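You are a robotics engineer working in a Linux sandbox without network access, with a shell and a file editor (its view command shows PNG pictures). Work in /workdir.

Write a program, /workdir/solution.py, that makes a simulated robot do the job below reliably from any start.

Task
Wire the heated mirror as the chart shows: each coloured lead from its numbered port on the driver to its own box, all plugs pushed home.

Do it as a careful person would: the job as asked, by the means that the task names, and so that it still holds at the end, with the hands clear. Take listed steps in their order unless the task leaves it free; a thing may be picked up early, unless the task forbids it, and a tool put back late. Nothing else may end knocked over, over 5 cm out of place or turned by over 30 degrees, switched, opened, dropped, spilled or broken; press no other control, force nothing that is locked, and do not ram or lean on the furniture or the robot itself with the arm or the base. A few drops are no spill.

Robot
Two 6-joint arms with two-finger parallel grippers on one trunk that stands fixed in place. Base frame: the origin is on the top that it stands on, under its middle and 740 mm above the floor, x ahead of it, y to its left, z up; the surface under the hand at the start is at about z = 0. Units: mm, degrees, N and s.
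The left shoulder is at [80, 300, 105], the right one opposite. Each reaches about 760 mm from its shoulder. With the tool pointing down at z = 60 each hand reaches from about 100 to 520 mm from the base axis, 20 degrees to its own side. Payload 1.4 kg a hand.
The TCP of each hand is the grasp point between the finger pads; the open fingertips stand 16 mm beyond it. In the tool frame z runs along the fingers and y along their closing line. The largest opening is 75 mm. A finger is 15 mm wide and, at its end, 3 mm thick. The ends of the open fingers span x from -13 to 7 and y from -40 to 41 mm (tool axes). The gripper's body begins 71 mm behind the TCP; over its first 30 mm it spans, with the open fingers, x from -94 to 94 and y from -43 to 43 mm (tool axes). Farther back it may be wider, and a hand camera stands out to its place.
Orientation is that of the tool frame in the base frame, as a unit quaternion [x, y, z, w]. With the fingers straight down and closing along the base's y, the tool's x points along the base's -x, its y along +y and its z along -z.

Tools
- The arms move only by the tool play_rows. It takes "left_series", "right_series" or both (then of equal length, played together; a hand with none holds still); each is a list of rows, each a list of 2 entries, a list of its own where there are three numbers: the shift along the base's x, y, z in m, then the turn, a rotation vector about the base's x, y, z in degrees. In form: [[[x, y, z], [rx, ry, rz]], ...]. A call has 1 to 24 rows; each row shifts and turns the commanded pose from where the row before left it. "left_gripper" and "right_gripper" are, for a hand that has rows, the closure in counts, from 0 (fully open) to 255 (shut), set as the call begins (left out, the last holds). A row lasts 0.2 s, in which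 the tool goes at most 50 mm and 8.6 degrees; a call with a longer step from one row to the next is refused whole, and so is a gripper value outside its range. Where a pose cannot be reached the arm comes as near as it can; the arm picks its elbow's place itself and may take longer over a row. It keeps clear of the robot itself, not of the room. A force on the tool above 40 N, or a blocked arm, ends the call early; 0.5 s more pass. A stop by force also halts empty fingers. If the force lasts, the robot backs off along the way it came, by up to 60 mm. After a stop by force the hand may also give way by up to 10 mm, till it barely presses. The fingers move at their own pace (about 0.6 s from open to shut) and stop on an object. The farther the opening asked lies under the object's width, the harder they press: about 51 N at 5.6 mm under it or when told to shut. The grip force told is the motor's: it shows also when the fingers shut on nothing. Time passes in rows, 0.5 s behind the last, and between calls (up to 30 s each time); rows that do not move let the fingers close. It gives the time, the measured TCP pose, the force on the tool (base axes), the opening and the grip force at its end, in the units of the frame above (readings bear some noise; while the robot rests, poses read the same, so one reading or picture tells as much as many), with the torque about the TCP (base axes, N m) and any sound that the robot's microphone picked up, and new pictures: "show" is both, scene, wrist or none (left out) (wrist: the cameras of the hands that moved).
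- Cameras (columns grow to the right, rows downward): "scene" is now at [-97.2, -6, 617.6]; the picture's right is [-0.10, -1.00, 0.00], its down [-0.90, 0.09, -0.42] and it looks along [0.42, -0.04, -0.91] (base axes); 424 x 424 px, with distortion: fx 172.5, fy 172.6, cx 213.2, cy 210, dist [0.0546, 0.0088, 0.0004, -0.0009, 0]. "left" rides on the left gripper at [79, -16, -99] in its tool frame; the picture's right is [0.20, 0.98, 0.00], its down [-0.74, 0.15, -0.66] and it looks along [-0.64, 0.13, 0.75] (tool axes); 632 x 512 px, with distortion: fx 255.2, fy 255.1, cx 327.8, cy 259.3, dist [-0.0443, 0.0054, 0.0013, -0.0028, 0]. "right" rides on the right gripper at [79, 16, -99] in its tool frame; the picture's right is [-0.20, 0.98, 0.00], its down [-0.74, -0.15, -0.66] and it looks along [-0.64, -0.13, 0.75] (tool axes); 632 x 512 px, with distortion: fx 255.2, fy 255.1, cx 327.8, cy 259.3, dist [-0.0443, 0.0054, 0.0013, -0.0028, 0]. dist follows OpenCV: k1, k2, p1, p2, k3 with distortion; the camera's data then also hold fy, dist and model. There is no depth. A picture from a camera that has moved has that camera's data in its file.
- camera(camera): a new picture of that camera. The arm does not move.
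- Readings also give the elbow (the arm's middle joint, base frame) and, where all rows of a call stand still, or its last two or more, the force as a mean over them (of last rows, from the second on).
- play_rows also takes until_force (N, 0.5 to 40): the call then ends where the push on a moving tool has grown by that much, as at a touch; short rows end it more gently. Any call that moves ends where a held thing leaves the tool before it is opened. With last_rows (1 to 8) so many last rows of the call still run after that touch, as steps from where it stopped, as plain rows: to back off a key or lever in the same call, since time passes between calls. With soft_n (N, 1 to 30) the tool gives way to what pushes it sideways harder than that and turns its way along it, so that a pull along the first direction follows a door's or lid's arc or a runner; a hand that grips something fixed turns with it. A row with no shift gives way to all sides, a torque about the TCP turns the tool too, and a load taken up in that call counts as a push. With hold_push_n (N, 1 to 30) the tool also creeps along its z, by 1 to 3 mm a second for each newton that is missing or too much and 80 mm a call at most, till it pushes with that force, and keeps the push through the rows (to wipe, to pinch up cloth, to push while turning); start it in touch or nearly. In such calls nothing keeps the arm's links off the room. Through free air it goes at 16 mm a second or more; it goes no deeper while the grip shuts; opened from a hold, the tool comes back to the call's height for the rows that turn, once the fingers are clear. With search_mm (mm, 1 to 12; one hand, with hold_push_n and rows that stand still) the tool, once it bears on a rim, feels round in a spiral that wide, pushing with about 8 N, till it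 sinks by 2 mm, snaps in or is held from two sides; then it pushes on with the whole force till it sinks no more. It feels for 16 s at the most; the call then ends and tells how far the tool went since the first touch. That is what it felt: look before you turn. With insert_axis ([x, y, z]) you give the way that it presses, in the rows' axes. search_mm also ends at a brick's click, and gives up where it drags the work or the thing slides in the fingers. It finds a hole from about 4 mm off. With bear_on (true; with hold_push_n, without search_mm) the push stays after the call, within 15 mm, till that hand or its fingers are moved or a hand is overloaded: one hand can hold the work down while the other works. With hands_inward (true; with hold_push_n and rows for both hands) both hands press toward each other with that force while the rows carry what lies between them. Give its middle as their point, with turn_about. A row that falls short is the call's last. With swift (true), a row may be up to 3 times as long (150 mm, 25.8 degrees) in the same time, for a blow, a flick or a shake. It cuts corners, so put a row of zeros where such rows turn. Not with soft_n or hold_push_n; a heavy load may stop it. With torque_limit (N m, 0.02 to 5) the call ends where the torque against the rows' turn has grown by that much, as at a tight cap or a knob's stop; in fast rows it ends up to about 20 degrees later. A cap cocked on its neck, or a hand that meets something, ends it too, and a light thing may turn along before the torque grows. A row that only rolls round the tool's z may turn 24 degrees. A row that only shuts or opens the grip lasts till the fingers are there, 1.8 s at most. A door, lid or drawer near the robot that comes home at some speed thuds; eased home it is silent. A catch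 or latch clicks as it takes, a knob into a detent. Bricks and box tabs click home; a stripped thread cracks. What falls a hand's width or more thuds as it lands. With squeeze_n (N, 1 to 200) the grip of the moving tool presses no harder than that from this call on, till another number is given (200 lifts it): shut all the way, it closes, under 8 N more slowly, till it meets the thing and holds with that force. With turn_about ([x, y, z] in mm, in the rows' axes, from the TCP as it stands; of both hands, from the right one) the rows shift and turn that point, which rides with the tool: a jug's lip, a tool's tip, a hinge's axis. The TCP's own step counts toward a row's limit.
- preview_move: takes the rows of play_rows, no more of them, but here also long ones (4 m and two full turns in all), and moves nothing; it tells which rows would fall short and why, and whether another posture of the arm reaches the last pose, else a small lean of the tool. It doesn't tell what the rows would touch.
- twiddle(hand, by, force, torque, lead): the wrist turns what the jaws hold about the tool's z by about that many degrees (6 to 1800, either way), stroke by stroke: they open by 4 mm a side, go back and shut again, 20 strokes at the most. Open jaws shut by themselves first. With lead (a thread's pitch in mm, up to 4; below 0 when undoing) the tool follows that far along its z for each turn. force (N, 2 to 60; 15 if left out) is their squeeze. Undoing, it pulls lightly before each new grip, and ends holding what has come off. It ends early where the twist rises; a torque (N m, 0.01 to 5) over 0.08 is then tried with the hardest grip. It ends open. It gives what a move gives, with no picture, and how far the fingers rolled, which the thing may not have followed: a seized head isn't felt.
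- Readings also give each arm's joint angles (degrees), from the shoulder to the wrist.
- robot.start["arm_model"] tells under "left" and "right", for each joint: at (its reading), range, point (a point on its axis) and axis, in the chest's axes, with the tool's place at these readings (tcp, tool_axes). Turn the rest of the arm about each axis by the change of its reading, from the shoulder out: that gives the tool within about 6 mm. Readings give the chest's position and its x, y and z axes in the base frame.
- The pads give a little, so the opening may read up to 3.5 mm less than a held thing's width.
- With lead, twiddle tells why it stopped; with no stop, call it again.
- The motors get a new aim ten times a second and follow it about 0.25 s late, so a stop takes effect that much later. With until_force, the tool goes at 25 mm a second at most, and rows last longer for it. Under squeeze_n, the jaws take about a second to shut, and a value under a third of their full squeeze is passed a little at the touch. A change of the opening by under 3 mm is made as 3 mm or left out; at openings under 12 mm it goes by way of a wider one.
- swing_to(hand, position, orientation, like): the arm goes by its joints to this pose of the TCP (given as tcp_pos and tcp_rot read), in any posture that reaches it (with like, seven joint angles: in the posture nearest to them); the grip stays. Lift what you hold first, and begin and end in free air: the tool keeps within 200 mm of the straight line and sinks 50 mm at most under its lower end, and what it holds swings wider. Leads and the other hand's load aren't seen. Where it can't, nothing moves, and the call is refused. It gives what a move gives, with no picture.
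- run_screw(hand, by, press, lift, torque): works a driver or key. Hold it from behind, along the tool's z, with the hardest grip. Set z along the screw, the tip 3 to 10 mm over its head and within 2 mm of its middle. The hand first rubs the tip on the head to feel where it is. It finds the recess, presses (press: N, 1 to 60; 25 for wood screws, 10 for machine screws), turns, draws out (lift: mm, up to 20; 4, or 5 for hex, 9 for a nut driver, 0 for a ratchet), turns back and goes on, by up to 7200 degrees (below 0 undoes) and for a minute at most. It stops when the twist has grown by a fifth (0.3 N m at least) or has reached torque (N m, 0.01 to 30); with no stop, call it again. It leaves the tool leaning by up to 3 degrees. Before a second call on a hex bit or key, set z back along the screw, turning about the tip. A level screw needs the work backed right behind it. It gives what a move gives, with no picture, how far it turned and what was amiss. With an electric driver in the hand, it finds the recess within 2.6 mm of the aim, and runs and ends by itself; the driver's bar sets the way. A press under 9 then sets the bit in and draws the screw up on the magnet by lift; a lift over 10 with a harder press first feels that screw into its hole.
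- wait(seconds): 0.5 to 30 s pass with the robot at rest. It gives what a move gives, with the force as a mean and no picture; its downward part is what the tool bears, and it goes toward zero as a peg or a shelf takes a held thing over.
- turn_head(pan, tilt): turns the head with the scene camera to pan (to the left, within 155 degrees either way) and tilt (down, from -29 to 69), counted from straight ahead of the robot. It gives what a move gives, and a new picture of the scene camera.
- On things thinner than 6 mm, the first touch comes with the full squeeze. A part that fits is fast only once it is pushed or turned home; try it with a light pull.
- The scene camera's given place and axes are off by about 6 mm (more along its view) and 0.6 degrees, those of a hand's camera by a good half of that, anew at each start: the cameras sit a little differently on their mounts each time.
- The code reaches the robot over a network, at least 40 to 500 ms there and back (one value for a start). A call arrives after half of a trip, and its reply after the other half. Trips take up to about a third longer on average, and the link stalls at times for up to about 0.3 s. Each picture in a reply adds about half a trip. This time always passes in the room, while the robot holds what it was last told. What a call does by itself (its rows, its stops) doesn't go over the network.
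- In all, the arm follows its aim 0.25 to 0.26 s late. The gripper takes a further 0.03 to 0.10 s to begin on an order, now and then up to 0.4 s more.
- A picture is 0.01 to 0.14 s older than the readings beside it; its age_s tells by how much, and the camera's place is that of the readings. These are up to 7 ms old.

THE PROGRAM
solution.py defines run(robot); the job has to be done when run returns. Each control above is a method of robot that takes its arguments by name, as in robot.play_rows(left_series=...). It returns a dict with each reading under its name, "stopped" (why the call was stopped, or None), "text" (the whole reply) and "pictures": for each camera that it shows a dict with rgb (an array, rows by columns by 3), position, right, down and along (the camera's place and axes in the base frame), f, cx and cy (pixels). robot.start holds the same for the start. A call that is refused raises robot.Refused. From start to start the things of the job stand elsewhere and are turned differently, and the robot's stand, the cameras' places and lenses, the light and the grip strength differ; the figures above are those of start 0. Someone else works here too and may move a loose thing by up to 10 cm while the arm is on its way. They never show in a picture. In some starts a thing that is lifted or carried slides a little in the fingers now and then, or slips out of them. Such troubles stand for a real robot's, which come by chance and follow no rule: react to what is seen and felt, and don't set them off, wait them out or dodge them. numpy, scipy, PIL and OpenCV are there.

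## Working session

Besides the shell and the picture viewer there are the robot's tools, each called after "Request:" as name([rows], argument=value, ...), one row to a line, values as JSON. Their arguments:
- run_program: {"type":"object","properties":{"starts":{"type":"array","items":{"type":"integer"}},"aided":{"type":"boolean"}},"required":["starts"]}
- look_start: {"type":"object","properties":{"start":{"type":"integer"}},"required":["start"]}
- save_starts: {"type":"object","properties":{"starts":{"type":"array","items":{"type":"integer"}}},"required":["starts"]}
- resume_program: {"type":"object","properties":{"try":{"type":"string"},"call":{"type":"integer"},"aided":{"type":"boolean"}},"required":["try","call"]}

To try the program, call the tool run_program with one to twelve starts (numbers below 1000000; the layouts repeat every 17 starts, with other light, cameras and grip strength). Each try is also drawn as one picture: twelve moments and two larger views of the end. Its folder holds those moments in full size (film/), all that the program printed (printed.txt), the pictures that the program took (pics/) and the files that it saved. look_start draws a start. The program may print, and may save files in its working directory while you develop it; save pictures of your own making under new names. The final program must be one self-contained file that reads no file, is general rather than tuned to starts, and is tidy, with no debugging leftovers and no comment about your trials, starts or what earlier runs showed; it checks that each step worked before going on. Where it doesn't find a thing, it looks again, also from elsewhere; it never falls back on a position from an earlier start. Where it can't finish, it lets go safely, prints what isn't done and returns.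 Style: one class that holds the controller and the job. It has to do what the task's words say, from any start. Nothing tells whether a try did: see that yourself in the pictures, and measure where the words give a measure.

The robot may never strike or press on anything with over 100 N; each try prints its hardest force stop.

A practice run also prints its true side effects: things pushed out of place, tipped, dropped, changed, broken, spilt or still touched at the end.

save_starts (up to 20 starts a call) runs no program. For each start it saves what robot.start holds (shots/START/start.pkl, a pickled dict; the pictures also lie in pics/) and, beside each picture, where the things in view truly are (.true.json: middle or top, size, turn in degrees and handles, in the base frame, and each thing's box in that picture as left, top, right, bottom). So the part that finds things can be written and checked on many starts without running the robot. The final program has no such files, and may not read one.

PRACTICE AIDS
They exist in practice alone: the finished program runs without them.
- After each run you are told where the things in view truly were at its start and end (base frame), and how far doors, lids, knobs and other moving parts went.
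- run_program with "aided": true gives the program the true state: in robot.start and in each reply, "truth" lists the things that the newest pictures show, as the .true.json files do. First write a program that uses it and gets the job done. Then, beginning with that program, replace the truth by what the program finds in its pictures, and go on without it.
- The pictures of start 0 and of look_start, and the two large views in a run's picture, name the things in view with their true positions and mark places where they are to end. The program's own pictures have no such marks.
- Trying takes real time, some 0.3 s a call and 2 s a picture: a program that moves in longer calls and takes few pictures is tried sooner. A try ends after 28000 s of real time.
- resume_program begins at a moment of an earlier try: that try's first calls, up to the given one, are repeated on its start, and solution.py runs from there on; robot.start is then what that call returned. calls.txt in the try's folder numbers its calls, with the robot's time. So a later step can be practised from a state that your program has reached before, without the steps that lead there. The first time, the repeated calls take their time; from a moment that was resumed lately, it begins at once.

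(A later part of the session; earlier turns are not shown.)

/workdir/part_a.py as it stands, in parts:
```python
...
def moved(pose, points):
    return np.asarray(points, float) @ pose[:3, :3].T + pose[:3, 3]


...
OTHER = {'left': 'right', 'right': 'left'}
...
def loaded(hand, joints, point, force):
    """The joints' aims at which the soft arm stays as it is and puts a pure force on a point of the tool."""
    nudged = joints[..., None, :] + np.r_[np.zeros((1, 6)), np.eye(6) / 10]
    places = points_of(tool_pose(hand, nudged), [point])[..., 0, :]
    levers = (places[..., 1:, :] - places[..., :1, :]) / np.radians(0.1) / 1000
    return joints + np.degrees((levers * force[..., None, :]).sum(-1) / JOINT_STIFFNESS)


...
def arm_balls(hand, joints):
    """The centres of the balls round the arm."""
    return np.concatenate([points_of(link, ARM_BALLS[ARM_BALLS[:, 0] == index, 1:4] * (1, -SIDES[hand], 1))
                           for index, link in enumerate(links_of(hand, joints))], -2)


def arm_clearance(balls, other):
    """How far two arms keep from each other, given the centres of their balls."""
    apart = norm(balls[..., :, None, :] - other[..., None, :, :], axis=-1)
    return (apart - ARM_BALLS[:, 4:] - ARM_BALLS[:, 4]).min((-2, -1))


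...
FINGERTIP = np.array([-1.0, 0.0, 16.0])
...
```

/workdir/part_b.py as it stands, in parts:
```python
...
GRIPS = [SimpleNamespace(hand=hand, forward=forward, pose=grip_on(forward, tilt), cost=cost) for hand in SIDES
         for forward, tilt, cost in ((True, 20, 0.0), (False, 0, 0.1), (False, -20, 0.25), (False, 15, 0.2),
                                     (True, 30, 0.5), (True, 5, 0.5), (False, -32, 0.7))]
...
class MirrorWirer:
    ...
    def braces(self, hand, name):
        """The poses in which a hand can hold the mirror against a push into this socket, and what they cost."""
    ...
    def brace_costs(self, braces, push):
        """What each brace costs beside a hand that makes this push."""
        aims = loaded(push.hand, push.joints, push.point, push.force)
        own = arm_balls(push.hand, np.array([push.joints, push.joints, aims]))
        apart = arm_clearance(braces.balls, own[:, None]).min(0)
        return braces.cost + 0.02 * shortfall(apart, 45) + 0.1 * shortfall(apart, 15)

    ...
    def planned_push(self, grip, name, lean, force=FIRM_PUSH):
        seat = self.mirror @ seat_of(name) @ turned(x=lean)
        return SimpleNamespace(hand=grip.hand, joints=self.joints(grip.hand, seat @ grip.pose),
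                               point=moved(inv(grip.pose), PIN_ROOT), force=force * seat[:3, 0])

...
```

```bash
cd /workdir && sed -n 1,260p part_a.py
```

```text
"""Wires the heated mirror as its chart shows.

Each plug is carried onto the mirror, laid down and taken again until a hand holds it the right way round
for its socket. The hand's camera then measures the mirror and the held plug and steers the pin into the hole.
Units: mm, degrees, N. Poses are 4 x 4 matrices.
"""
from collections import Counter
from itertools import product
from types import SimpleNamespace

import cv2
import numpy as np
from numpy.linalg import inv, norm
from scipy.optimize import linear_sum_assignment
from scipy.sparse.csgraph import connected_components, dijkstra
from scipy.spatial import ConvexHull, cKDTree
from scipy.spatial.transform import Rotation

# The mirror in its own frame: origin on the table under its middle, x toward the driver, z up.
GLASS_Z, BOX_TOP, BOARD_Z = 12.0, 53.0, 8.0
GLASS_HALF = (139.0, 199.0)
PAD = (-110.0, 20.0, 100.0)
TRACE_FIRST, TRACE_PITCH, TRACE_WIDTH, TRACE_TURN = 6.7, 12.97, 3.75, 87.85
BOXES = np.array([[[77.8, -90, GLASS_Z], [123.5, 90, 53]],
                  [[80, 132, GLASS_Z], [116, 178, 53]], [[80, -178, GLASS_Z], [116, -132, 53]],
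                  [[-107, 129.5, GLASS_Z], [-63, 179, 53]], [[-107, -179, GLASS_Z], [-63, -129.5, 53]]])
SOCKET_Z = 33.0
# Mouth (x, y), heading of a pin going in, radius of the hole.
SOCKETS = {'1': (77.8, 63, 0, 2.9), '2': (77.8, 21, 0, 2.0), '3': (77.8, -21, 0, 2.9), '4': (77.8, -63, 0, 2.9),
           'LAMP A': (80, 155, 0, 2.9), 'LAMP B': (80, -155, 0, 2.9),
           'HEATER': (-85, 129.5, 90, 2.9), 'SENSOR': (-85, -129.5, -90, 2.0)}

# A plug in its own frame: origin in the middle of its body, x along the pin.
BODY = np.array([14.0, 6.5, 6.5])
PIN_LENGTH = {'yellow': 9.5, 'red': 9.5, 'green': 9.5, 'blue': 13.5}
COLOURS = tuple(PIN_LENGTH)


def frame(rotation=None, place=(0, 0, 0)):
    pose = np.eye(4)
    if rotation is not None:
        pose[:3, :3] = rotation
    pose[:3, 3] = place
    return pose


def shifted(x=0.0, y=0.0, z=0.0):
    return frame(None, (x, y, z))


def turned(x=0.0, y=0.0, z=0.0):
    """The turn with this rotation vector."""
    return frame(cv2.Rodrigues(np.radians([x, y, z]).astype(float))[0])


def spun(axis, angles):
    """Turns about the x (0), y (1) or z (2) axis, for one angle or a stack of them."""
    first, second = (axis + 1) % 3, (axis + 2) % 3
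    poses = np.tile(np.eye(4), (*np.shape(angles), 1, 1))
    poses[..., first, first] = poses[..., second, second] = np.cos(np.radians(angles))
    poses[..., second, first] = np.sin(np.radians(angles))
    poses[..., first, second] = -poses[..., second, first]
    return poses


def flat_pose(x, y, z, heading):
    return shifted(x, y, z) @ turned(z=heading)


def turn_of(pose):
    return Rotation.from_matrix(pose[:3, :3]).as_rotvec(degrees=True)


def heading_of(vector):
    return np.degrees(np.arctan2(vector[1], vector[0]))


def wrapped(angle):
    return (angle + 180) % 360 - 180


def moved(pose, points):
    return np.asarray(points, float) @ pose[:3, :3].T + pose[:3, 3]


def points_of(poses, points):
    """Points given in each of a stack of poses."""
    return np.einsum('...ij,kj->...ki', poses[..., :3, :3], np.array(points, float)) + poses[..., None, :3, 3]


def unrolled(pose):
    """The pose turned about its x axis till its y axis lies level."""
    return flat_pose(*pose[:3, 3], heading_of(pose[:, 0])) @ turned(y=-np.degrees(np.arcsin(pose[2, 0])))


def socket_pose(name):
    x, y, heading, _ = SOCKETS[name]
    return flat_pose(x, y, SOCKET_Z, heading)


def box_corners(low, high):
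    return np.array(list(product(*zip(low, high))), float)


def hidden(solids, points, eye):
    """Which points the convex solids, each given by its faces' equations, hide from eye."""
    covered = np.zeros(len(points), bool)
    for faces in solids:
        outside, rate = points @ faces[:, :3].T + faces[:, 3], (eye - points) @ faces[:, :3].T
        crossing = -outside / np.where(np.abs(rate) < 1e-9, 1e-9, rate)
        enter, leave = np.where(rate < 0, crossing, 0).max(1), np.where(rate < 0, 1, crossing).min(1)
        covered |= leave > np.maximum(enter, 0)
    return covered


# ---------------------------------------------------------------- arms

SIDES = {'left': 1, 'right': -1}
OTHER = {'left': 'right', 'right': 'left'}
UPPER_ARM, FOREARM, FOREARM_BEND, WRIST_LINK = 264.0, 252.2, 13.76, 74.0
WRIST_TO_TCP = np.array([44.0, 0.0, 166.2])
JOINT_STIFFNESS = np.array([70.0, 70, 70, 11.5, 11.5, 11.5])  # N m per radian
JOINT_LIMITS = np.array([[-130, -80, 35, -88, -80, -118], [130, 110, 170, 88, 80, 118]])
# The room that the robot keeps round its right arm, as balls on the links: link, x, y, z, radius.
ARM_BALLS = np.array([(0, -21, 0, -21, 67), (0, -6, 0, -126, 44), (0, -6, 0, -230, 51), (0, -10, 0, -277, 55),
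                      (1, -43, 0, 168, 52), (1, -31, 0, 125, 37), (1, -80, 0, 52, 88), (2, 40, 0, 63, 33),
                      (2, 6, 0, -4, 50), (3, 2, 0, 64, 36), (3, 4, 0, 5, 38), (4, -16, 0, -119, 20),
                      (4, -40, 0, -70, 20), (4, -8, 0, -10, 15), (4, 95, 28, -115, 8)]
                     + [(4, x, side * y, z, radius) for side in (1, -1) for x, y, z, radius in (
                         (2, 43, 9, 4), (-25, 48, -2, 1), (6, 67, -62, 2), (-33, 72, -59, 0), (-77, 69, -53, 1),
                         (-99, 54, -61, 2), (64, 24, -108, 4))])
HAND_BALLS = ARM_BALLS[ARM_BALLS[:, 0] == 4, 1:]
# The arms' bases and their plates, the head's mast and its foot, as upright slabs at both sides:
# x, y, half width along y, top, rounding.
ROBOT_PARTS = np.array([(60, 300, 0, 128, 60), (60, 300, 75, 42, 40), (5, 0, 0, 700, 15), (5, 0, 13, 38, 45)])


def arm_base(hand):
    return np.array([60.0, 300.0 * SIDES[hand], 105.0])


def links_of(hand, joints):
    """The poses of the arm's links from the elbow to the tool, for one set of joint angles or a stack of them."""
    heading, shoulder, bend, pitch, swing, roll = np.moveaxis(joints, -1, 0)
    elbow = shifted(*arm_base(hand)) @ spun(2, heading) @ shifted(20) @ spun(1, shoulder) @ shifted(z=UPPER_ARM)
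    forearm = elbow @ spun(1, bend - FOREARM_BEND)
    wrist = forearm @ shifted(z=FOREARM) @ spun(1, pitch + FOREARM_BEND - 90)
    hub = wrist @ shifted(WRIST_LINK) @ spun(2, swing)
    return elbow, forearm, wrist, hub, hub @ spun(0, -roll) @ spun(1, 90) @ shifted(*WRIST_TO_TCP)


def tool_pose(hand, joints):
    return links_of(hand, joints)[-1]


def joints_for(hand, poses):
    """The inverse of tool_pose, for one pose or a stack of them."""
    axes = np.moveaxis(poses[..., :3, :3], (-2, -1), (0, 1))
    x, y, z = np.moveaxis(poses[..., :3, 3] - poses[..., :3, :3] @ WRIST_TO_TCP - arm_base(hand), -1, 0)
    heading = np.arctan2(y, x)
    out = np.cos(heading) * axes[0] + np.sin(heading) * axes[1]
    across = np.cos(heading) * axes[1] - np.sin(heading) * axes[0]
    swing, dip = np.arcsin(np.clip(across[2], -1, 1)), np.arctan2(-axes[2, 2], out[2])
    along = np.cos(dip) * out[1] - np.sin(dip) * axes[2, 1]
    roll = np.arctan2(-np.sin(dip) * out[1] - np.cos(dip) * axes[2, 1],
                      np.cos(swing) * across[1] - np.sin(swing) * along)
    reach, rise = np.hypot(x, y) - 20 - WRIST_LINK * np.cos(dip), z + WRIST_LINK * np.sin(dip)
    span = np.hypot(reach, rise)
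    lift = np.arccos(np.clip((UPPER_ARM ** 2 + span ** 2 - FOREARM ** 2) / (2 * UPPER_ARM * span), -1, 1))
    bend = np.arccos(np.clip((span ** 2 - UPPER_ARM ** 2 - FOREARM ** 2) / (2 * UPPER_ARM * FOREARM), -1, 1))
    shoulder, elbow = np.arctan2(reach, rise) - lift, bend + np.radians(FOREARM_BEND)
    return np.degrees(np.stack([heading, shoulder, elbow, dip - shoulder - elbow + np.pi / 2, swing, roll], -1))


def loaded(hand, joints, point, force):
    """The joints' aims at which the soft arm stays as it is and puts a pure force on a point of the tool."""
    nudged = joints[..., None, :] + np.r_[np.zeros((1, 6)), np.eye(6) / 10]
    places = points_of(tool_pose(hand, nudged), [point])[..., 0, :]
    levers = (places[..., 1:, :] - places[..., :1, :]) / np.radians(0.1) / 1000
    return joints + np.degrees((levers * force[..., None, :]).sum(-1) / JOINT_STIFFNESS)


def room_in(joints):
    """How many degrees each joint keeps from its limits."""
    return np.minimum(joints - JOINT_LIMITS[0], JOINT_LIMITS[1] - joints)


def arm_balls(hand, joints):
    """The centres of the balls round the arm."""
    return np.concatenate([points_of(link, ARM_BALLS[ARM_BALLS[:, 0] == index, 1:4] * (1, -SIDES[hand], 1))
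                           for index, link in enumerate(links_of(hand, joints))], -2)


def arm_clearance(balls, other):
    """How far two arms keep from each other, given the centres of their balls."""
    apart = norm(balls[..., :, None, :] - other[..., None, :, :], axis=-1)
    return (apart - ARM_BALLS[:, 4:] - ARM_BALLS[:, 4]).min((-2, -1))


def body_clearance(hand, tools):
    """How far the hand keeps from the robot's fixed parts at these poses."""
    x, y, z = np.moveaxis(points_of(tools, HAND_BALLS[:, :3] * (1, -SIDES[hand], 1)), -1, 0)[..., None]
    middle_x, middle_y, half, top, rounding = ROBOT_PARTS.T
    outside = np.maximum([np.abs(x - middle_x), np.abs(np.abs(y) - middle_y) - half, z - top], 0)
    return (norm(outside, axis=0) - rounding - HAND_BALLS[:, 3:]).min((-2, -1))


# ---------------------------------------------------------------- pictures

def make_view(picture):
    """A picture with its lens and its read pose, white-balanced."""
    rgb = cv2.GaussianBlur(picture['rgb'].astype(np.float32), (0, 0), 0.6) + 4
    some = rgb[::4, ::4].reshape(-1, 3)
    some = some[(some[:, 1] > 70) & (some.max(1) < 245)]
    chroma = np.log(some / some[:, 1:2])
    grey = np.array([0.08, 0, -0.12])
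    for width in (0.16, 0.1):
        near = norm(chroma - grey, axis=1) < width
        if near.sum() > 200:
            grey = np.median(chroma[near], axis=0)
    axes = Rotation.from_matrix(np.array([picture['right'], picture['down'], picture['along']]).T).as_matrix()
    return SimpleNamespace(rgb=rgb / np.exp(grey).astype(np.float32), pose=frame(axes, picture['position']),
                           f=np.array([picture['f'], picture.get('fy', picture['f'])]),
                           c=np.array([picture['cx'], picture['cy']]),
                           dist=np.array(picture.get('dist', np.zeros(5)), float), masks={}, blinds=[])


def project(view, points):
    """Pixels of points given in the camera's frame."""
    depth = np.maximum(points[..., 2], 1e-3)
    x, y = points[..., 0] / depth, points[..., 1] / depth
    r = np.minimum(x * x + y * y, 5)
    k1, k2, p1, p2, k3 = view.dist
    gain = 1 + r * (k1 + r * (k2 + r * k3))
    bent = [x * gain + 2 * p1 * x * y + p2 * (r + 2 * x * x), y * gain + p1 * (r + 2 * y * y) + 2 * p2 * x * y]
    return np.clip(np.stack(bent, -1) * view.f + view.c, -3000, 3000)


def rays_of(view, camera, pixels):
    matrix = np.array([[view.f[0], 0, view.c[0]], [0, view.f[1], view.c[1]], [0, 0, 1]])
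    flat = cv2.undistortPoints(np.array(pixels, float).reshape(-1, 1, 2), matrix, view.dist).reshape(-1, 2)
    return np.c_[flat, np.ones(len(flat))] @ camera[:3, :3].T


def on_plane(view, camera, pixels, height):
    """Where the rays of these pixels meet a level plane; nan for rays that do not go down."""
    rays = rays_of(view, camera, pixels)
    drop = np.where(rays[:, 2] < -0.15, rays[:, 2], np.nan)
    return camera[:3, 3] + rays * ((height - camera[2, 3]) / drop)[:, None]


def sample(image, pixels, outside=0.0):
    pixels = np.asarray(pixels, np.float32)
    grid = pixels if pixels.ndim == 3 else pixels[None]
    values = cv2.remap(image, grid[..., 0], grid[..., 1], cv2.INTER_LINEAR, borderValue=(outside,) * 3)
    return values if pixels.ndim == 3 else values[0]


def colour_mask(view, colour):
    """How much each pixel has a lead's colour, 0 to 1. Grey, wood and copper give 0."""
```

```bash
cd /workdir && cat tr.py; ls runs | grep 039; python3 tr.py 039_start41 255 330 nolook | cut -c1-220
```

```text
# tr.py RUN a b [nolook]: compact trace
import sys,re
for l in open('runs/%s/trace.txt'%sys.argv[1]):
    w=l.split()
    if w and w[0].isdigit() and int(sys.argv[2])<=int(w[0])<=int(sys.argv[3]) and not (len(sys.argv)>4 and w[2]=='look'):
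        l=re.sub(r' +',' ',l.strip());l=re.sub(r'\(the readings.*?\)|; the commanded pose.*|out of reach, approached as far as the arm can: |\(1 is at the shoulder\)','',l);l=re.sub(r'corr \[[^]]*\]','',l);l=re.sub(r'^(\d+) \d+',r'\1',l)
        print(l[:200])
039_start18
039_start35
039_start37
039_start39
039_start40
039_start41
039_start42
039_start44
039_start45
039_start49
255 LAY yellow right 8 [ 10. 30. 108.]
264 haul ok 8 maxlag 3
265 at [-20.7 1.4 50.6 0. 1.1 -0.1] true [-19.3 1. 51.5] 88 held [ 0.7 0.4 0.8 -0.8]
267 at [-13.8 -3.6 12.1 -0.3 0.5 0.1] true [-12.7 -3.7 13.5] 89 held [ 1.3 0.3 1.6 -0.7]
270 ADVANCE yellow 1
272 seek yellow calls 2 [ 11.2 27.8 21.5 16.7 100.1] [(335, -123, 21, -179.0, 78)]
272 plan yellow 1 from [ 11.2 27.8 100.1] [inf 1.9 inf 2.1 inf inf inf 0.8 inf 2.9 inf 1.9 1.4 3.1] 7 END lean 0
274 plug [ 354.5 -114.5 20.5 0. 11.4 92.9] [(335, -123, 21, -179.0, 78)]
274 plan yellow 1 from [ 11.6 28.6 102.4] [inf inf inf 2.1 inf inf inf 1.5 inf 2.3 inf 1.9 1.4 3.1] 12 END lean 0
276 plug [ 354.6 -114.8 20.5 0. 11.3 92.2] [(335, -123, 21, -179.0, 78)]
285 took right 7 gap 12.0 calls 9 [-4.5 0. -4.1]
285 slacken gap 12.0 [ 11.6 27.8 20.5 0. 11.3 103.8]
285 INSERT yellow right 7 1 lean 0 mirror [ 339.1 -140.1 -9.6] [(318, -148, 27, -102.0, 0)]
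293 haul ok 7 maxlag 5
294 at [-36. 0.1 41.6 0.2 1. 0.4] true [-37.2 0.9 42. ] 89 held [-0.6 -0. 1.9 -0.5]
296 at [-31.4 0.4 3.3 -0.1 -0.1 0.2] true [-32.3 1.9 4. ] 90 held [ 0.3 -0.3 1.5 -2.1]
298 at [-26.3 -2.4 -2. -0.6 -0.1 -0.3] true [-27.6 -1.2 -1. ] 89 held [ 0.6 -0.4 1.3 -2.9]
301 TEXT ['left hand row 7 (row 7: the arm would meet the other arm; short by 5.0 mm and 1.0 degrees)']
301 SETBACK the left hand did not arrive
302 LAY yellow right 7 [-95. 0. 108.]
310 haul ok 7 maxlag 5
311 at [-21.3 -2.4 51.1 0.5 -0.2 0.1] true [-22. -1.6 51.5] 90 held [ 0.8 -0.4 1.1 -0.3]
313 at [-10.2 -1.6 10. 0. -0.3 0.2] true [-10.9 -0.8 10.5] 90 held [ 0.5 -0.2 1.1 -0.8]
318 ADVANCE yellow 1
320 seek yellow calls 2 [-93.5 -1.2 18.2 -0.2 109.1] [(225, -131, 19, -173.0, 87)]
320 plan yellow 1 from [-93.5 -1.2 109.1] [inf inf inf 2.6 inf inf inf 1.3 inf 2.7 inf inf 1.4 inf] 7 END lean 0
322 plug [ 245.6 -126.2 19.3 0. 4.3 98.9] [(225, -131, 19, -173.0, 87)]
322 plan yellow 1 from [-94.5 -2.5 108.6] [inf 2.5 inf 2.6 inf inf inf 2. inf 2.7 inf inf 1.4 inf] 12 END lean 0
324 plug [ 245.7 -124.9 18.4 0. 0.2 98.7] [(225, -131, 19, -173.0, 87)]
327 took right 7 gap 12.0 calls 3 [-4.6 0. -4. ]
327 slacken gap 12.0 [-93.8 -1.5 18.4 -0.1 0.2 108.3]
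327 INSERT yellow right 7 1 lean 0 mirror [ 339. -139.3 -9.7] [(318, -148, 27, -102.0, 0)]
```

```bash
cd /workdir && for r in runs/039_*; do echo == $r; grep -E "TEXT|STOP|SETBACK|NOROOM" $r/trace.txt | cut -c1-230; done
```

```text
== runs/039_start18
986 1428 SETBACK None
== runs/039_start35
896 1324 SETBACK the left arm cannot reach its goal
1025 1543 SETBACK None
== runs/039_start37
181  305 SETBACK the left hand did not arrive
487  838 TEXT ['right hand out of reach, approached as far as the arm can: row 1 (row 1: joint 6 at its end (1 is at the shoulder); short by 28.0 mm and 5.0 degrees)']
487  838 SETBACK the right hand did not arrive
777 1322 SETBACK None
== runs/039_start39
262  436 STOP stopped in row 12 (left hand): the arm was blocked (hand on something outside); the commanded pose is now the measured one
277  457 STOP stopped in row 10 (left hand): the arm was blocked (hand on something outside); the commanded pose is now the measured one
405  632 SETBACK the left hand did not arrive
557  880 SETBACK the left hand did not arrive
608  967 STOP stopped in row 11 (left hand): the force on the tool passed its limit at 40 N (the readings are from after the stop); the commanded pose is now the measured one
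1017 1577 SETBACK None
== runs/039_start40
926 1312 SETBACK None
== runs/039_start41
301  546 TEXT ['left hand out of reach, approached as far as the arm can: row 7 (row 7: the arm would meet the other arm; short by 5.0 mm and 1.0 degrees)']
301  546 SETBACK the left hand did not arrive
343  622 TEXT ['left hand out of reach, approached as far as the arm can: row 8 (row 8: the arm would meet the other arm; short by 31.0 mm and 3.0 degrees)']
343  622 SETBACK the left hand did not arrive
404  725 STOP stopped in row 13 (right hand): the force on the tool passed its limit at 40 N (the readings are from after the stop); the commanded pose is now the measured on
420  749 STOP stopped in row 10 (right hand): the force on the tool passed its limit at 40 N (the readings are from after the stop); the commanded pose is now the measured on
436  772 SETBACK the fingers did not close on the yellow plug
546  964 TEXT ['left hand out of reach, approached as far as the arm can: row 3 (row 3: the arm would meet the other arm; short by 12.0 mm and 3.0 degrees)']
546  964 SETBACK the left hand did not arrive
603 1068 STOP stopped in row 11 (left hand): the force on the tool passed its limit at 40 N (the readings are from after the stop); the commanded pose is now the measured one
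910 1455 SETBACK the free hand cannot hold the mirror
1177 1875 SETBACK None
== runs/039_start42
471  878 SETBACK the left arm cannot reach its goal
488  916 SETBACK the right hand was held back, as by a cord
497  952 SETBACK the left arm cannot reach its goal
616 1180 SETBACK the fingers did not close on the yellow plug
709 1344 SETBACK the fingers did not close on the yellow plug
734 1397 SETBACK the left arm cannot reach its goal
== runs/039_start44
959 1294 TEXT ["right hand out of reach, approached as far as the arm can: row 9 (row 9: the arm would meet the robot's body; short by 5.0 mm and 1.0 degrees)"]
961 1296 TEXT ["right hand out of reach, approached as far as the arm can: row 1 (row 1: the arm would meet the robot's body; short by 3.0 mm and 0.0 degrees)"]
963 1298 STOP stopped in row 7 (right hand): the force on the tool passed its limit at 40 N (the readings are from after the stop); the commanded pose is now the measured one
963 1298 SETBACK the right hand was stopped: stopped in row 7 (right hand): the force on the tool passed its limit at 40 N (the readings are from after the stop); the commanded pose is now the measured one
1122 1504 SETBACK None
== runs/039_start45
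360  588 STOP stopped in row 8 (left hand): the force on the tool passed its limit at 47 N (the readings are from after the stop) (hand on the other arm); the commanded pose 
360  588 SETBACK the left hand was stopped: stopped in row 8 (left hand): the force on the tool passed its limit at 47 N (the readings are from after the stop) (hand on the other arm); the commanded pose is now the measured one
813 1295 SETBACK None
== runs/039_start49
 19   52 TEXT ["right hand out of reach, approached as far as the arm can: row 2 (row 2: the arm would meet the robot's body; short by 11.0 mm and 1.0 degrees)"]
236  380 SETBACK the left hand was held back, as by a cord
1077 1602 SETBACK None
```

```bash
cd /workdir && grep -n "def gripper_solids" -A22 part_a.py; grep -n "FINGER" part_a.py | head; python3 tr.py 039_start45 340 365 | cut -c1-200; python3 tr.py 039_start39 235 280 nolook| cut -c1-200; cat t37.py
```

```text
377:def gripper_solids(tool, gap):
378-    parts = [(part + [0, gap / 2, 0]) * [1, side, 1] for part in FINGER_PARTS for side in (1, -1)]
379-    return [ConvexHull(moved(tool, part)).equations for part in parts + [GRIPPER_BODY]]
380-
381-
382-def fit_fingers(view, guess, gap):
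383-    """Fits the tool's pose in its camera's frame to the open fingers."""
384-    rows = []
385-    for side in (1, -1):
386-        points = (FINGER_OUTLINE + [0, gap / 2, 0]) * [1, side, 1]
387-        risings = [(-1, -side, 0.3)] * 3 + [(0, 0, 1)] + [(0, side, 0.2)] * 4
388-        for start, end, rising, count in zip(points, points[1:], risings, (10, 10, 5, 3, 3, 8, 6, 10)):
389-            rows += edge_samples(start, end, rising, 0, count)
390-    image, doubt = 0.7 * np.log(view.rgb.max(2) + 10), np.array([7, 7, 7, 0.35, 0.35, 0.35])
391-    fits = [fit_outline(view, image, np.array(rows), shifted(*offset) @ guess, (9, 6, 4, 3, 2), doubt, guess)
392-            for offset in product((-5, 0, 5), (-5, 0, 5), range(-18, 19, 6))]
393-    return max(fits, key=lambda fit: fit.good)
394-
395-
396-# ---------------------------------------------------------------- the mirror
397-
398-def mirror_markings():
399-    """The pad's border and traces, the holes and the glass's rim. Channel 0 is brightness, 1 is orangeness."""
368:FINGER_OUTLINE = np.array([(-29.8, 0.6, -15), (-17.1, -0.2, 0), (-7.4, 0, 11), (-4.3, 0, 14.1), (2.1, 0, 14.8),
370:FINGER_WAIST = [(-29, 0.2, -13), (-29, 7.5, -13), (10, 0.2, -13), (10, 7.5, -13)]
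371:FINGER_PARTS = [np.array(FINGER_WAIST + [(-6, 0.2, 16.5), (-6, 3, 16.5), (6.5, 0.2, 16), (6.5, 3, 16)]),
372:                np.array(FINGER_WAIST + [(-50, 0.2, -60), (-50, 27, -60), (12, 0.2, -60), (12, 27, -60)])]
374:FINGERTIP = np.array([-1.0, 0.0, 16.0])
378:    parts = [(part + [0, gap / 2, 0]) * [1, side, 1] for part in FINGER_PARTS for side in (1, -1)]
386:        points = (FINGER_OUTLINE + [0, gap / 2, 0]) * [1, side, 1]
347 haul ok 7 maxlag 2
348 look r 120 0.90  F [-3.9, -3.7, -2.1] gap 12.2
348 at [-33.4 -1. 40.9 29.8 -1.5 -0.5] true [-32.8 0.1 40. ] 92 held [-1.5 0.2 0.5 -4.2]
350 look r 98 0.85  F [-1.7, -0.3, -0.6] gap 12.2
350 at [-34.1 1.4 3. 29.7 0.4 0.2] true [-33.7 2.1 2. ] 90 held [-1.4 0.1 0.6 -3.7]
352 look r 89 0.85  F [5.0, 2.9, 0.8] gap 12.0
352 at [-24.6 0.2 0.5 30.2 -0.4 -0.1] true [-23.8 0.5 0. ] 90 held [-0.2 -0.1 -0.2 -5.1]
359 look l 27 0.40 NOREG  F [3.3, 8.6, 8.1] gap 0.0
360 STOP stopped in row 8 (left hand): the force on the tool passed its limit at 47 N  (hand on the other arm)
360 SETBACK the left hand was stopped: stopped in row 8 (left hand): the force on the tool passed its limit at 47 N  (hand on the other arm)
361 LAY yellow right 7 [ 10. 150. -12.]
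236 at [-16.1 0.5 1.1 0. -0.2 0. ] true [-14.4 1. -1. ] 89 held [-1.1 -0.1 1.3 -0.9]
238 at [-13.6 0.1 -0.7 0.1 0.3 0. ] true [-12.2 0.4 -2. ] 89 held [-0.8 -0.1 0.9 -3.2]
240 at [-10.5 -0.8 3. -0. -0.2 0. ] true [-9.1 -0. 1. ] 89 held [-0.9 -0.3 1.1 -2.4]
242 at [-10.4 -0.7 2.8 -0. -0.1 -0. ] true [-9.1 -0. 1. ] 89 held [-0.9 -0.2 1.1 -1.9]
244 at [-12.1 -0.4 0.5 0. -0.1 -0. ] true [-10.1 -0.2 -1. ] 89 held [-1. -0.1 1.1 -2.4]
247 push 14
248 at [-10.6 0.3 -0.9 -0.2 1.6 -0.2] true [-9.3 0.9 -2. ] 88 held [-0.7 -0.2 0.8 -2.8]
250 at [-20.6 1. -0.4 -0.3 0.6 -0.1] true [-18.7 2.2 -2. ] 89 held [-0.5 -0.3 0.7 -2.1]
250 FREE
250 felt 1.6 depth -1.4
252 at [-14.7 -0.5 1.7 -0.4 -0.1 -0.2] true [-14.2 -0. 1. ] 89 held [ 1. -0.6 -0.3 -3.9]
254 at [-12.3 -0.8 0.4 -0.3 0.2 -0.2] true [-12.2 0.4 0. ] 89 held [ 0.7 -0.6 -0.1 -4.4]
256 at [-11.6 -0.7 1.1 -0.4 0.1 -0.2] true [-11.2 0.6 1. ] 89 held [ 0.5 -0.5 0. -4.2]
259 push 16
260 at [-3.9 -0.7 2.2 -0.4 0.1 -0.1] true [-4. -0.1 1. ] 89 held [ 1.2 -0.5 -0.5 -4.8]
262 STOP stopped in row 12 (left hand): the arm was blocked (hand on something outside)
262 push 22
263 at [-5.3 -0.9 3. -0.5 2.9 -0.3] true [-4. -0.1 2. ] 86 held [ 1.6 -0.4 -1. -3.4] NOREG
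265 at [-5.6 -1.4 3. -0.9 0.2 -0.3] true [-4. -0.1 2. ] 89 held [ 1.5 -0.3 -0.8 -4.4] NOREG
266 STUCK
272 took right 7 gap 12.2 calls 5 REGRIP [-3.8 0. -3.7]
274 push 16
275 at [-3.4 -1.7 1.1 -0.5 -0.4 -0.1] true [-4. -0.1 2. ] 88 held [ 0.4 -0.3 2.6 -1.3] NOREG
277 STOP stopped in row 10 (left hand): the arm was blocked (hand on something outside)
277 HEARD snap
277 push 24 snap
277 SEATED LAMP B [ 289.8 -225.4 -11.6]
# offline check of the planner over all layouts: sequence of moves for each plug
import json,glob,time,sys,pickle
exec(open('part_a.py').read()+open('part_b.py').read())
np.set_printoptions(precision=0,suppress=True,linewidth=200)
class R:
    start={}
M=pickle.load(open('mirrors.pkl','rb'))
class S(MirrorWirer):
    def park(s,h): pass
    def find_brace(s,braces,push,margin,count):
        b=body_clearance(push.hand,tool_pose(push.hand,loaded(push.hand,push.joints,push.point,push.force)))
        return 1 if b>0 and (s.brace_costs(braces,push)-braces.cost)[np.argsort(s.brace_costs(braces,push))[:3]].min()<1 else None
W={'yellow':['1','LAMP A'],'blue':['2','SENSOR'],'red':['3','HEATER'],'green':['4','LAMP B']}
for st in map(int,sys.argv[1:]):
    T=[t for f in glob.glob(f'shots/{st}/pics/*.true.json') for t in (lambda j:j if isinstance(j,list) else j.get('things',[]))(json.load(open(f)))]
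    s=S(R);s.estimate[12:]=M[st];s.wiring=W;out='%d %s'%(st,s.estimate[12:])
    for c in ('green','yellow','blue','red'):
        P=[t for t in T if t['name']==c+' plug']
        if not P: continue
        t=min(P,key=lambda t:norm(np.array(t['centre'])-s.mirror[:3,3]));plug=flat_pose(*t['centre'],180+wrapped(2*(t['yaw']+90))/2);s.origins[c]=plug;txt=''
        for name in W[c]:
            txt+=' |';s.weigh_endings(name)
            for i in range(5):
                m=min(s.plan(c,plug,name),key=lambda m:m.cost);txt+=' %s%d'%(m.hand[0],m.index%7)+('(%.1f)'%m.cost if i==0 else '')
                if m.ends or np.isinf(m.cost): break
                k=np.argmin(np.abs(SPOTS-m.spot).sum((1,2)));bend=s.bends(c)[k];txt+='b%d'%bend if abs(bend)>25 else '';plug=s.mirror@m.spot@turned(z=-SPRING_BACK*bend)
            s.seated[name]=c;s.expect_other_end(c,name);p=s.last_seen[c];plug=flat_pose(*p[:2],7,heading_of(p-moved(s.mirror,(0,-150*s.side(c),0)))-15*s.side(c))
        out+=' '+c[0].upper()+txt[2:]
    print(' '.join(out.replace('. ',' ').replace('.]',']').split()))
```

```bash
cd /workdir && sed -n 366,377p part_a.py; cat > t70.py <<'E'
# t70.py RUN call name grip lean : list best braces
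import sys,pickle
exec(open('part_a.py').read()+open('part_b.py').read())
np.set_printoptions(precision=0,suppress=True,linewidth=200)
class R: start={}
def load(run,n):
    s=MirrorWirer(R);S=pickle.load(open('runs/%s/snaps.pkl'%run,'rb'));k=max(k for k in S if k<=n);vars(s).update(pickle.loads(S[k]));return s
if __name__=='__main__':
  for spec in sys.argv[1:]:
    run,n,name,gi,lean=spec.split(',');s=load('039_start'+run,int(n));g=GRIPS[int(gi)]
    print(spec,s.estimate[12:])
    b=s.braces(OTHER[g.hand],name);p=s.planned_push(g,name,int(lean));c=s.brace_costs(b,p)
    aims=loaded(p.hand,p.joints,p.point,p.force);own=arm_balls(p.hand,np.array([p.joints,p.joints,aims]));apart=arm_clearance(b.balls,own[:,None])
    for i in np.argsort(c)[:14]:
        P=inv(s.mirror)@b.poses[i];print('  %.2f %.2f'%(c[i],b.cost[i]),moved(P,FINGERTIP),'tilt %.0f'%np.degrees(np.arccos(-P[2,2])),'x',P[:2,0]*10,apart[:,i])
E
python3 t70.py "45,350,LAMP A,7,30" "39,400,LAMP A,7,30" "41,299,1,7,0" "37,180,LAMP A,7,30"; grep -h -B3 "did not arrive" runs/039_start3[79]/trace.txt | cut -c1-150;  grep -h "INSERT" runs/039_start41/trace.txt | cut -c1-100
```

```text
# A finger in the tool's frame, with y counted outward from its pad.

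FINGER_OUTLINE = np.array([(-29.8, 0.6, -15), (-17.1, -0.2, 0), (-7.4, 0, 11), (-4.3, 0, 14.1), (2.1, 0, 14.8),
                           (6.1, 2.5, 12.9), (6.4, 4.6, 0), (6.5, 6.8, -13), (6.9, 13.6, -30)])
FINGER_WAIST = [(-29, 0.2, -13), (-29, 7.5, -13), (10, 0.2, -13), (10, 7.5, -13)]
FINGER_PARTS = [np.array(FINGER_WAIST + [(-6, 0.2, 16.5), (-6, 3, 16.5), (6.5, 0.2, 16), (6.5, 3, 16)]),
                np.array(FINGER_WAIST + [(-50, 0.2, -60), (-50, 27, -60), (12, 0.2, -60), (12, 27, -60)])]
GRIPPER_BODY = box_corners((-200, -46, -200), (12, 46, -64))
FINGERTIP = np.array([-1.0, 0.0, 16.0])


def gripper_solids(tool, gap):
45,350,LAMP A,7,30 [ 318. -149.    4.]
  1.25 0.36 [ 10. 160.  12.] tilt 30 x [8. 6.] [ 17.  13. 137.]
  1.31 0.16 [ 10. 160.  12.] tilt 30 x [-5.  7.] [12. 10. 72.]
  2.33 0.45 [ 10. 120.  12.] tilt 30 x [-8. -6.] [ 4.  5. 79.]
  2.50 0.11 [ 10. 160.  12.] tilt 15 x [8. 6.] [ 0.  3. 96.]
  2.51 0.45 [ 10. 120.  12.] tilt 30 x [8. 6.] [  3.   6. 134.]
  2.69 0.32 [ 10. 160.  12.] tilt 30 x [-8. -6.] [ 12.   0. 104.]
  2.92 0.06 [ 10. 160.  12.] tilt 15 x [-8. -6.] [ 9. -4. 41.]
  3.21 0.16 [ 10. 160.  12.] tilt 30 x [2. 9.] [  3.  -5. 103.]
  3.38 0.38 [ 50. 160.  12.] tilt 30 x [7. 7.] [ -5.   0. 103.]
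  3.40 0.26 [-30. 160.  12.] tilt 15 x [-10.   2.] [-6.  3. 48.]
  3.58 0.33 [ 50. 160.  12.] tilt 30 x [1. 9.] [-7. -3. 68.]
  4.02 0.51 [-30. 120.  12.] tilt 30 x [-9.  2.] [-7. -9. 86.]
  4.06 1.44 [-30.  40.  12.] tilt 30 x [9. 4.] [ -2.   2. 122.]
  4.11 0.28 [-30. 160.  12.] tilt 0 x [-8. -5.] [-12.  -9.  24.]
39,400,LAMP A,7,30 [ 288. -225.  -12.]
  2.13 0.41 [ 10. 160.  12.] tilt 30 x [7. 7.] [ 11.   6. 141.]
  2.91 0.06 [ 10. 160.  12.] tilt 15 x [-7. -7.] [ 3. -4. 52.]
  3.28 0.46 [ 10. 120.  12.] tilt 30 x [7. 7.] [ -3.  -3. 149.]
  3.61 0.16 [-30. 160.  12.] tilt 15 x [-10.  -0.] [-2. -9. 55.]
  3.61 0.12 [ 10. 160.  12.] tilt 15 x [7. 7.] [ -9.  -7. 100.]
  3.71 0.45 [ 10. 120.  12.] tilt 30 x [-7. -7.] [-7. -4. 96.]
  3.99 0.35 [ 10. 160.  12.] tilt 30 x [-6.  6.] [-10.  -4.  76.]
  4.04 0.16 [ 10. 160.  12.] tilt 30 x [0. 9.] [ -6. -12. 107.]
  4.26 0.38 [ 10. 160.  12.] tilt 30 x [-7. -7.] [  6. -12. 108.]
  4.26 0.03 [ 10. 160.  12.] tilt 0 x [-7. -7.] [-10. -15. -15.]
  4.36 0.06 [ 10. 160.  12.] tilt 15 x [-10.  -1.] [ -4. -16.  26.]
  4.52 0.31 [ 50. 160.  12.] tilt 30 x [-0.  9.] [-15.  -8.  78.]
  4.84 1.31 [-70.  40.  12.] tilt 30 x [-9. -5.] [ -9.  -7. 144.]
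  4.87 1.16 [-30.  80.  12.] tilt 30 x [-8. -6.] [-11.  -8. 120.]
41,299,1,7,0 [ 338. -141.  -10.]
  0.82 0.29 [-110.   40.   12.] tilt 30 x [-9.  1.] [ 27.  18. 150.]
  0.89 0.23 [-30. 160.  12.] tilt 15 x [-10.  -2.] [15. 17. 59.]
  0.93 0.51 [-30. 160.  12.] tilt 30 x [-9. -2.] [ 35.  24. 124.]
  1.03 0.44 [ 10. 160.  12.] tilt 30 x [5. 8.] [ 16.  21. 147.]
  1.22 0.30 [ 10. 120.  12.] tilt 30 x [6. 8.] [ 12.  14. 147.]
  1.28 0.81 [-110.   80.   12.] tilt 15 x [8. 6.] [ 34.  22. 154.]
  1.32 1.11 [-110.   80.   12.] tilt 30 x [8. 6.] [ 37.  34. 193.]
  1.47 0.32 [-110.  120.   12.] tilt 15 x [7. 7.] [ 17.  10. 183.]
  1.48 0.93 [-70.  40.  12.] tilt 30 x [8. 6.] [ 29.  17. 144.]
  1.66 0.15 [-110.   80.   12.] tilt 15 x [-6.  8.] [  9.   7. 130.]
  1.73 0.79 [-110.   80.   12.] tilt 0 x [8. 6.] [ 15.  12. 105.]
  1.89 0.13 [-30.  80.  12.] tilt 30 x [-7. -7.] [  5.  14. 123.]
  2.03 0.42 [ 10. 160.  12.] tilt 30 x [-5. -8.] [  9.   7. 126.]
  2.07 0.35 [-110.   40.   12.] tilt 15 x [-8. -6.] [  6.  10. 129.]
37,180,LAMP A,7,30 [ 313. -187.   11.]
  0.92 0.18 [ 10. 160.  12.] tilt 30 x [9. 4.] [ 20.  14. 127.]
  1.06 0.19 [-30. 160.  12.] tilt 15 x [-9. -3.] [25. 13. 48.]
  1.38 0.44 [-30. 160.  12.] tilt 30 x [-9. -3.] [ 19.  12. 101.]
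  1.98 0.16 [ 10. 160.  12.] tilt 30 x [-4.  8.] [12.  5. 62.]
  2.09 0.16 [ 10. 160.  12.] tilt 30 x [4. 9.] [ 6.  4. 96.]
  2.14 0.50 [ 10. 120.  12.] tilt 30 x [9. 4.] [  6.  11. 122.]
  2.71 0.06 [ 10. 160.  12.] tilt 15 x [9. 4.] [ 2. -2. 93.]
  2.90 0.45 [ 10. 120.  12.] tilt 30 x [-9. -4.] [ 3. -0. 59.]
  3.04 0.21 [ 10. 160.  12.] tilt 30 x [-9.  3.] [ 5. -4. 53.]
  3.04 0.17 [ 10. 160.  12.] tilt 30 x [-9. -4.] [ 7. -4. 83.]
  3.14 0.61 [-30. 120.  12.] tilt 30 x [-10.  -3.] [ 8. -1. 81.]
  3.19 0.06 [ 10. 160.  12.] tilt 15 x [-9. -4.] [ 5. -6. 22.]
  3.35 0.35 [ 50. 160.  12.] tilt 30 x [9. 5.] [ 2. -5. 95.]
  3.75 0.19 [ 50. 160.  12.] tilt 15 x [9. 5.] [-10.  -7.  56.]
179  296    at [-20.1 -13.5 -10.6  20.8  -0.1   4.6] true [-18.8 -13.3 -12. ] 89 held [ 0.8 -0.3  0.7 -0.8]  
179  296    LINEUP FAILED
179  296 FAILED LAMP A [ 313.7 -186.    10.6]
181  305 SETBACK the left hand did not arrive
--
483  832    at [-12.5  -0.3  12.2  -0.2   0.4   0.2] true [-12.4  -1.5   9.5] 111 held [-2.   1.9  4.9 21.2] INSECURE [-1.4 -1.5 -9.6] 
486  837 ADVANCE red 3
487  838 TEXT ['right hand out of reach, approached as far as the arm can: row 1 (row 1: joint 6 at its end (1 is at the shoulder); short by 28.0 mm a
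487  838 SETBACK the right hand did not arrive
--
399  620     look r 87 0.93  corr [ 1.2  1.2  0.3 -0.   0.3 -0. ] F [-3.9, -1.2, -1.1] gap 12.2
399  620    at [-27.5   2.5  -1.9  29.7   0.4   0.6] true [-29.5   1.9  -1. ] 87 held [-0.2 -0.4  0.3 -1. ]  
404  629     look l 15 0.19 NOREG corr [ 0. -0.  0.  0.  0.  0.] F [3.7, 3.3, 5.5] gap 0.0
405  632 SETBACK the left hand did not arrive
--
545  867     look r 90 0.92  corr [ 0.1  1.3 -0.1 -0.1  0.   0.1] F [-8.9, -3.2, -1.9] gap 12.2
545  867    at [-27.6   1.7  -2.1  29.9   0.3  -0.2] true [-27.6   2.4  -3. ] 88 held [ 0.3 -0.1  0.7 -1.2]  
556  877     look l 28 0.33 NOREG corr [0. 0. 0. 0. 0. 0.] F [0.9, 7.4, 3.9] gap 0.0
557  880 SETBACK the left hand did not arrive
114  232 INSERT green right 7 4 lean 0 mirror [ 338.4 -140.6   -9.7] [(318, -148, 27, -102.0, 0)]
210  404 INSERT green right 7 LAMP B lean 0 mirror [ 337.8 -141.5   -9.8] [(318, -148, 27, -102.0, 0
285  525 INSERT yellow right 7 1 lean 0 mirror [ 339.1 -140.1   -9.6] [(318, -148, 27, -102.0, 0)]
327  600 INSERT yellow right 7 1 lean 0 mirror [ 339.  -139.3   -9.7] [(318, -148, 27, -102.0, 0)]
373  679 INSERT yellow right 12 1 lean 0 mirror [ 339.5 -139.1   -9.7] [(318, -148, 27, -102.0, 0)]
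451  821 INSERT yellow left 4 1 lean 0 mirror [ 339.  -140.2   -9.6] [(318, -148, 27, -102.0, 0)]
528  941 INSERT yellow right 7 LAMP A lean 0 mirror [ 339.  -139.4   -9.7] [(318, -148, 27, -102.0, 
573 1027 INSERT yellow left 0 LAMP A lean 0 mirror [ 339.4 -139.    -9.7] [(318, -148, 27, -102.0, 0
651 1166 INSERT blue left 0 2 lean -20 mirror [ 338.9 -139.3   -9.4] [(318, -147, 27, -102.0, 0)]
741 1301 INSERT blue right 10 SENSOR lean -20 mirror [ 338.  -137.6   -9.3] [(318, -147, 27, -102.0,
863 1445 INSERT blue right 12 SENSOR lean -20 mirror [ 338.3 -137.5   -9.3] [(318, -147, 27, -102.0,
931 1507 INSERT blue right 8 SENSOR lean 0 mirror [ 338.4 -137.3   -9.4] [(318, -147, 27, -102.0, 0)
1040 1645 INSERT red right 7 3 lean 0 mirror [ 339.  -137.1   -9.4] [(318, -147, 27, -102.0, 0)]
1127 1800 INSERT red left 3 HEATER lean -10 mirror [ 338.7 -138.8   -9.2] [(318, -148, 27, -102.0, 0
```

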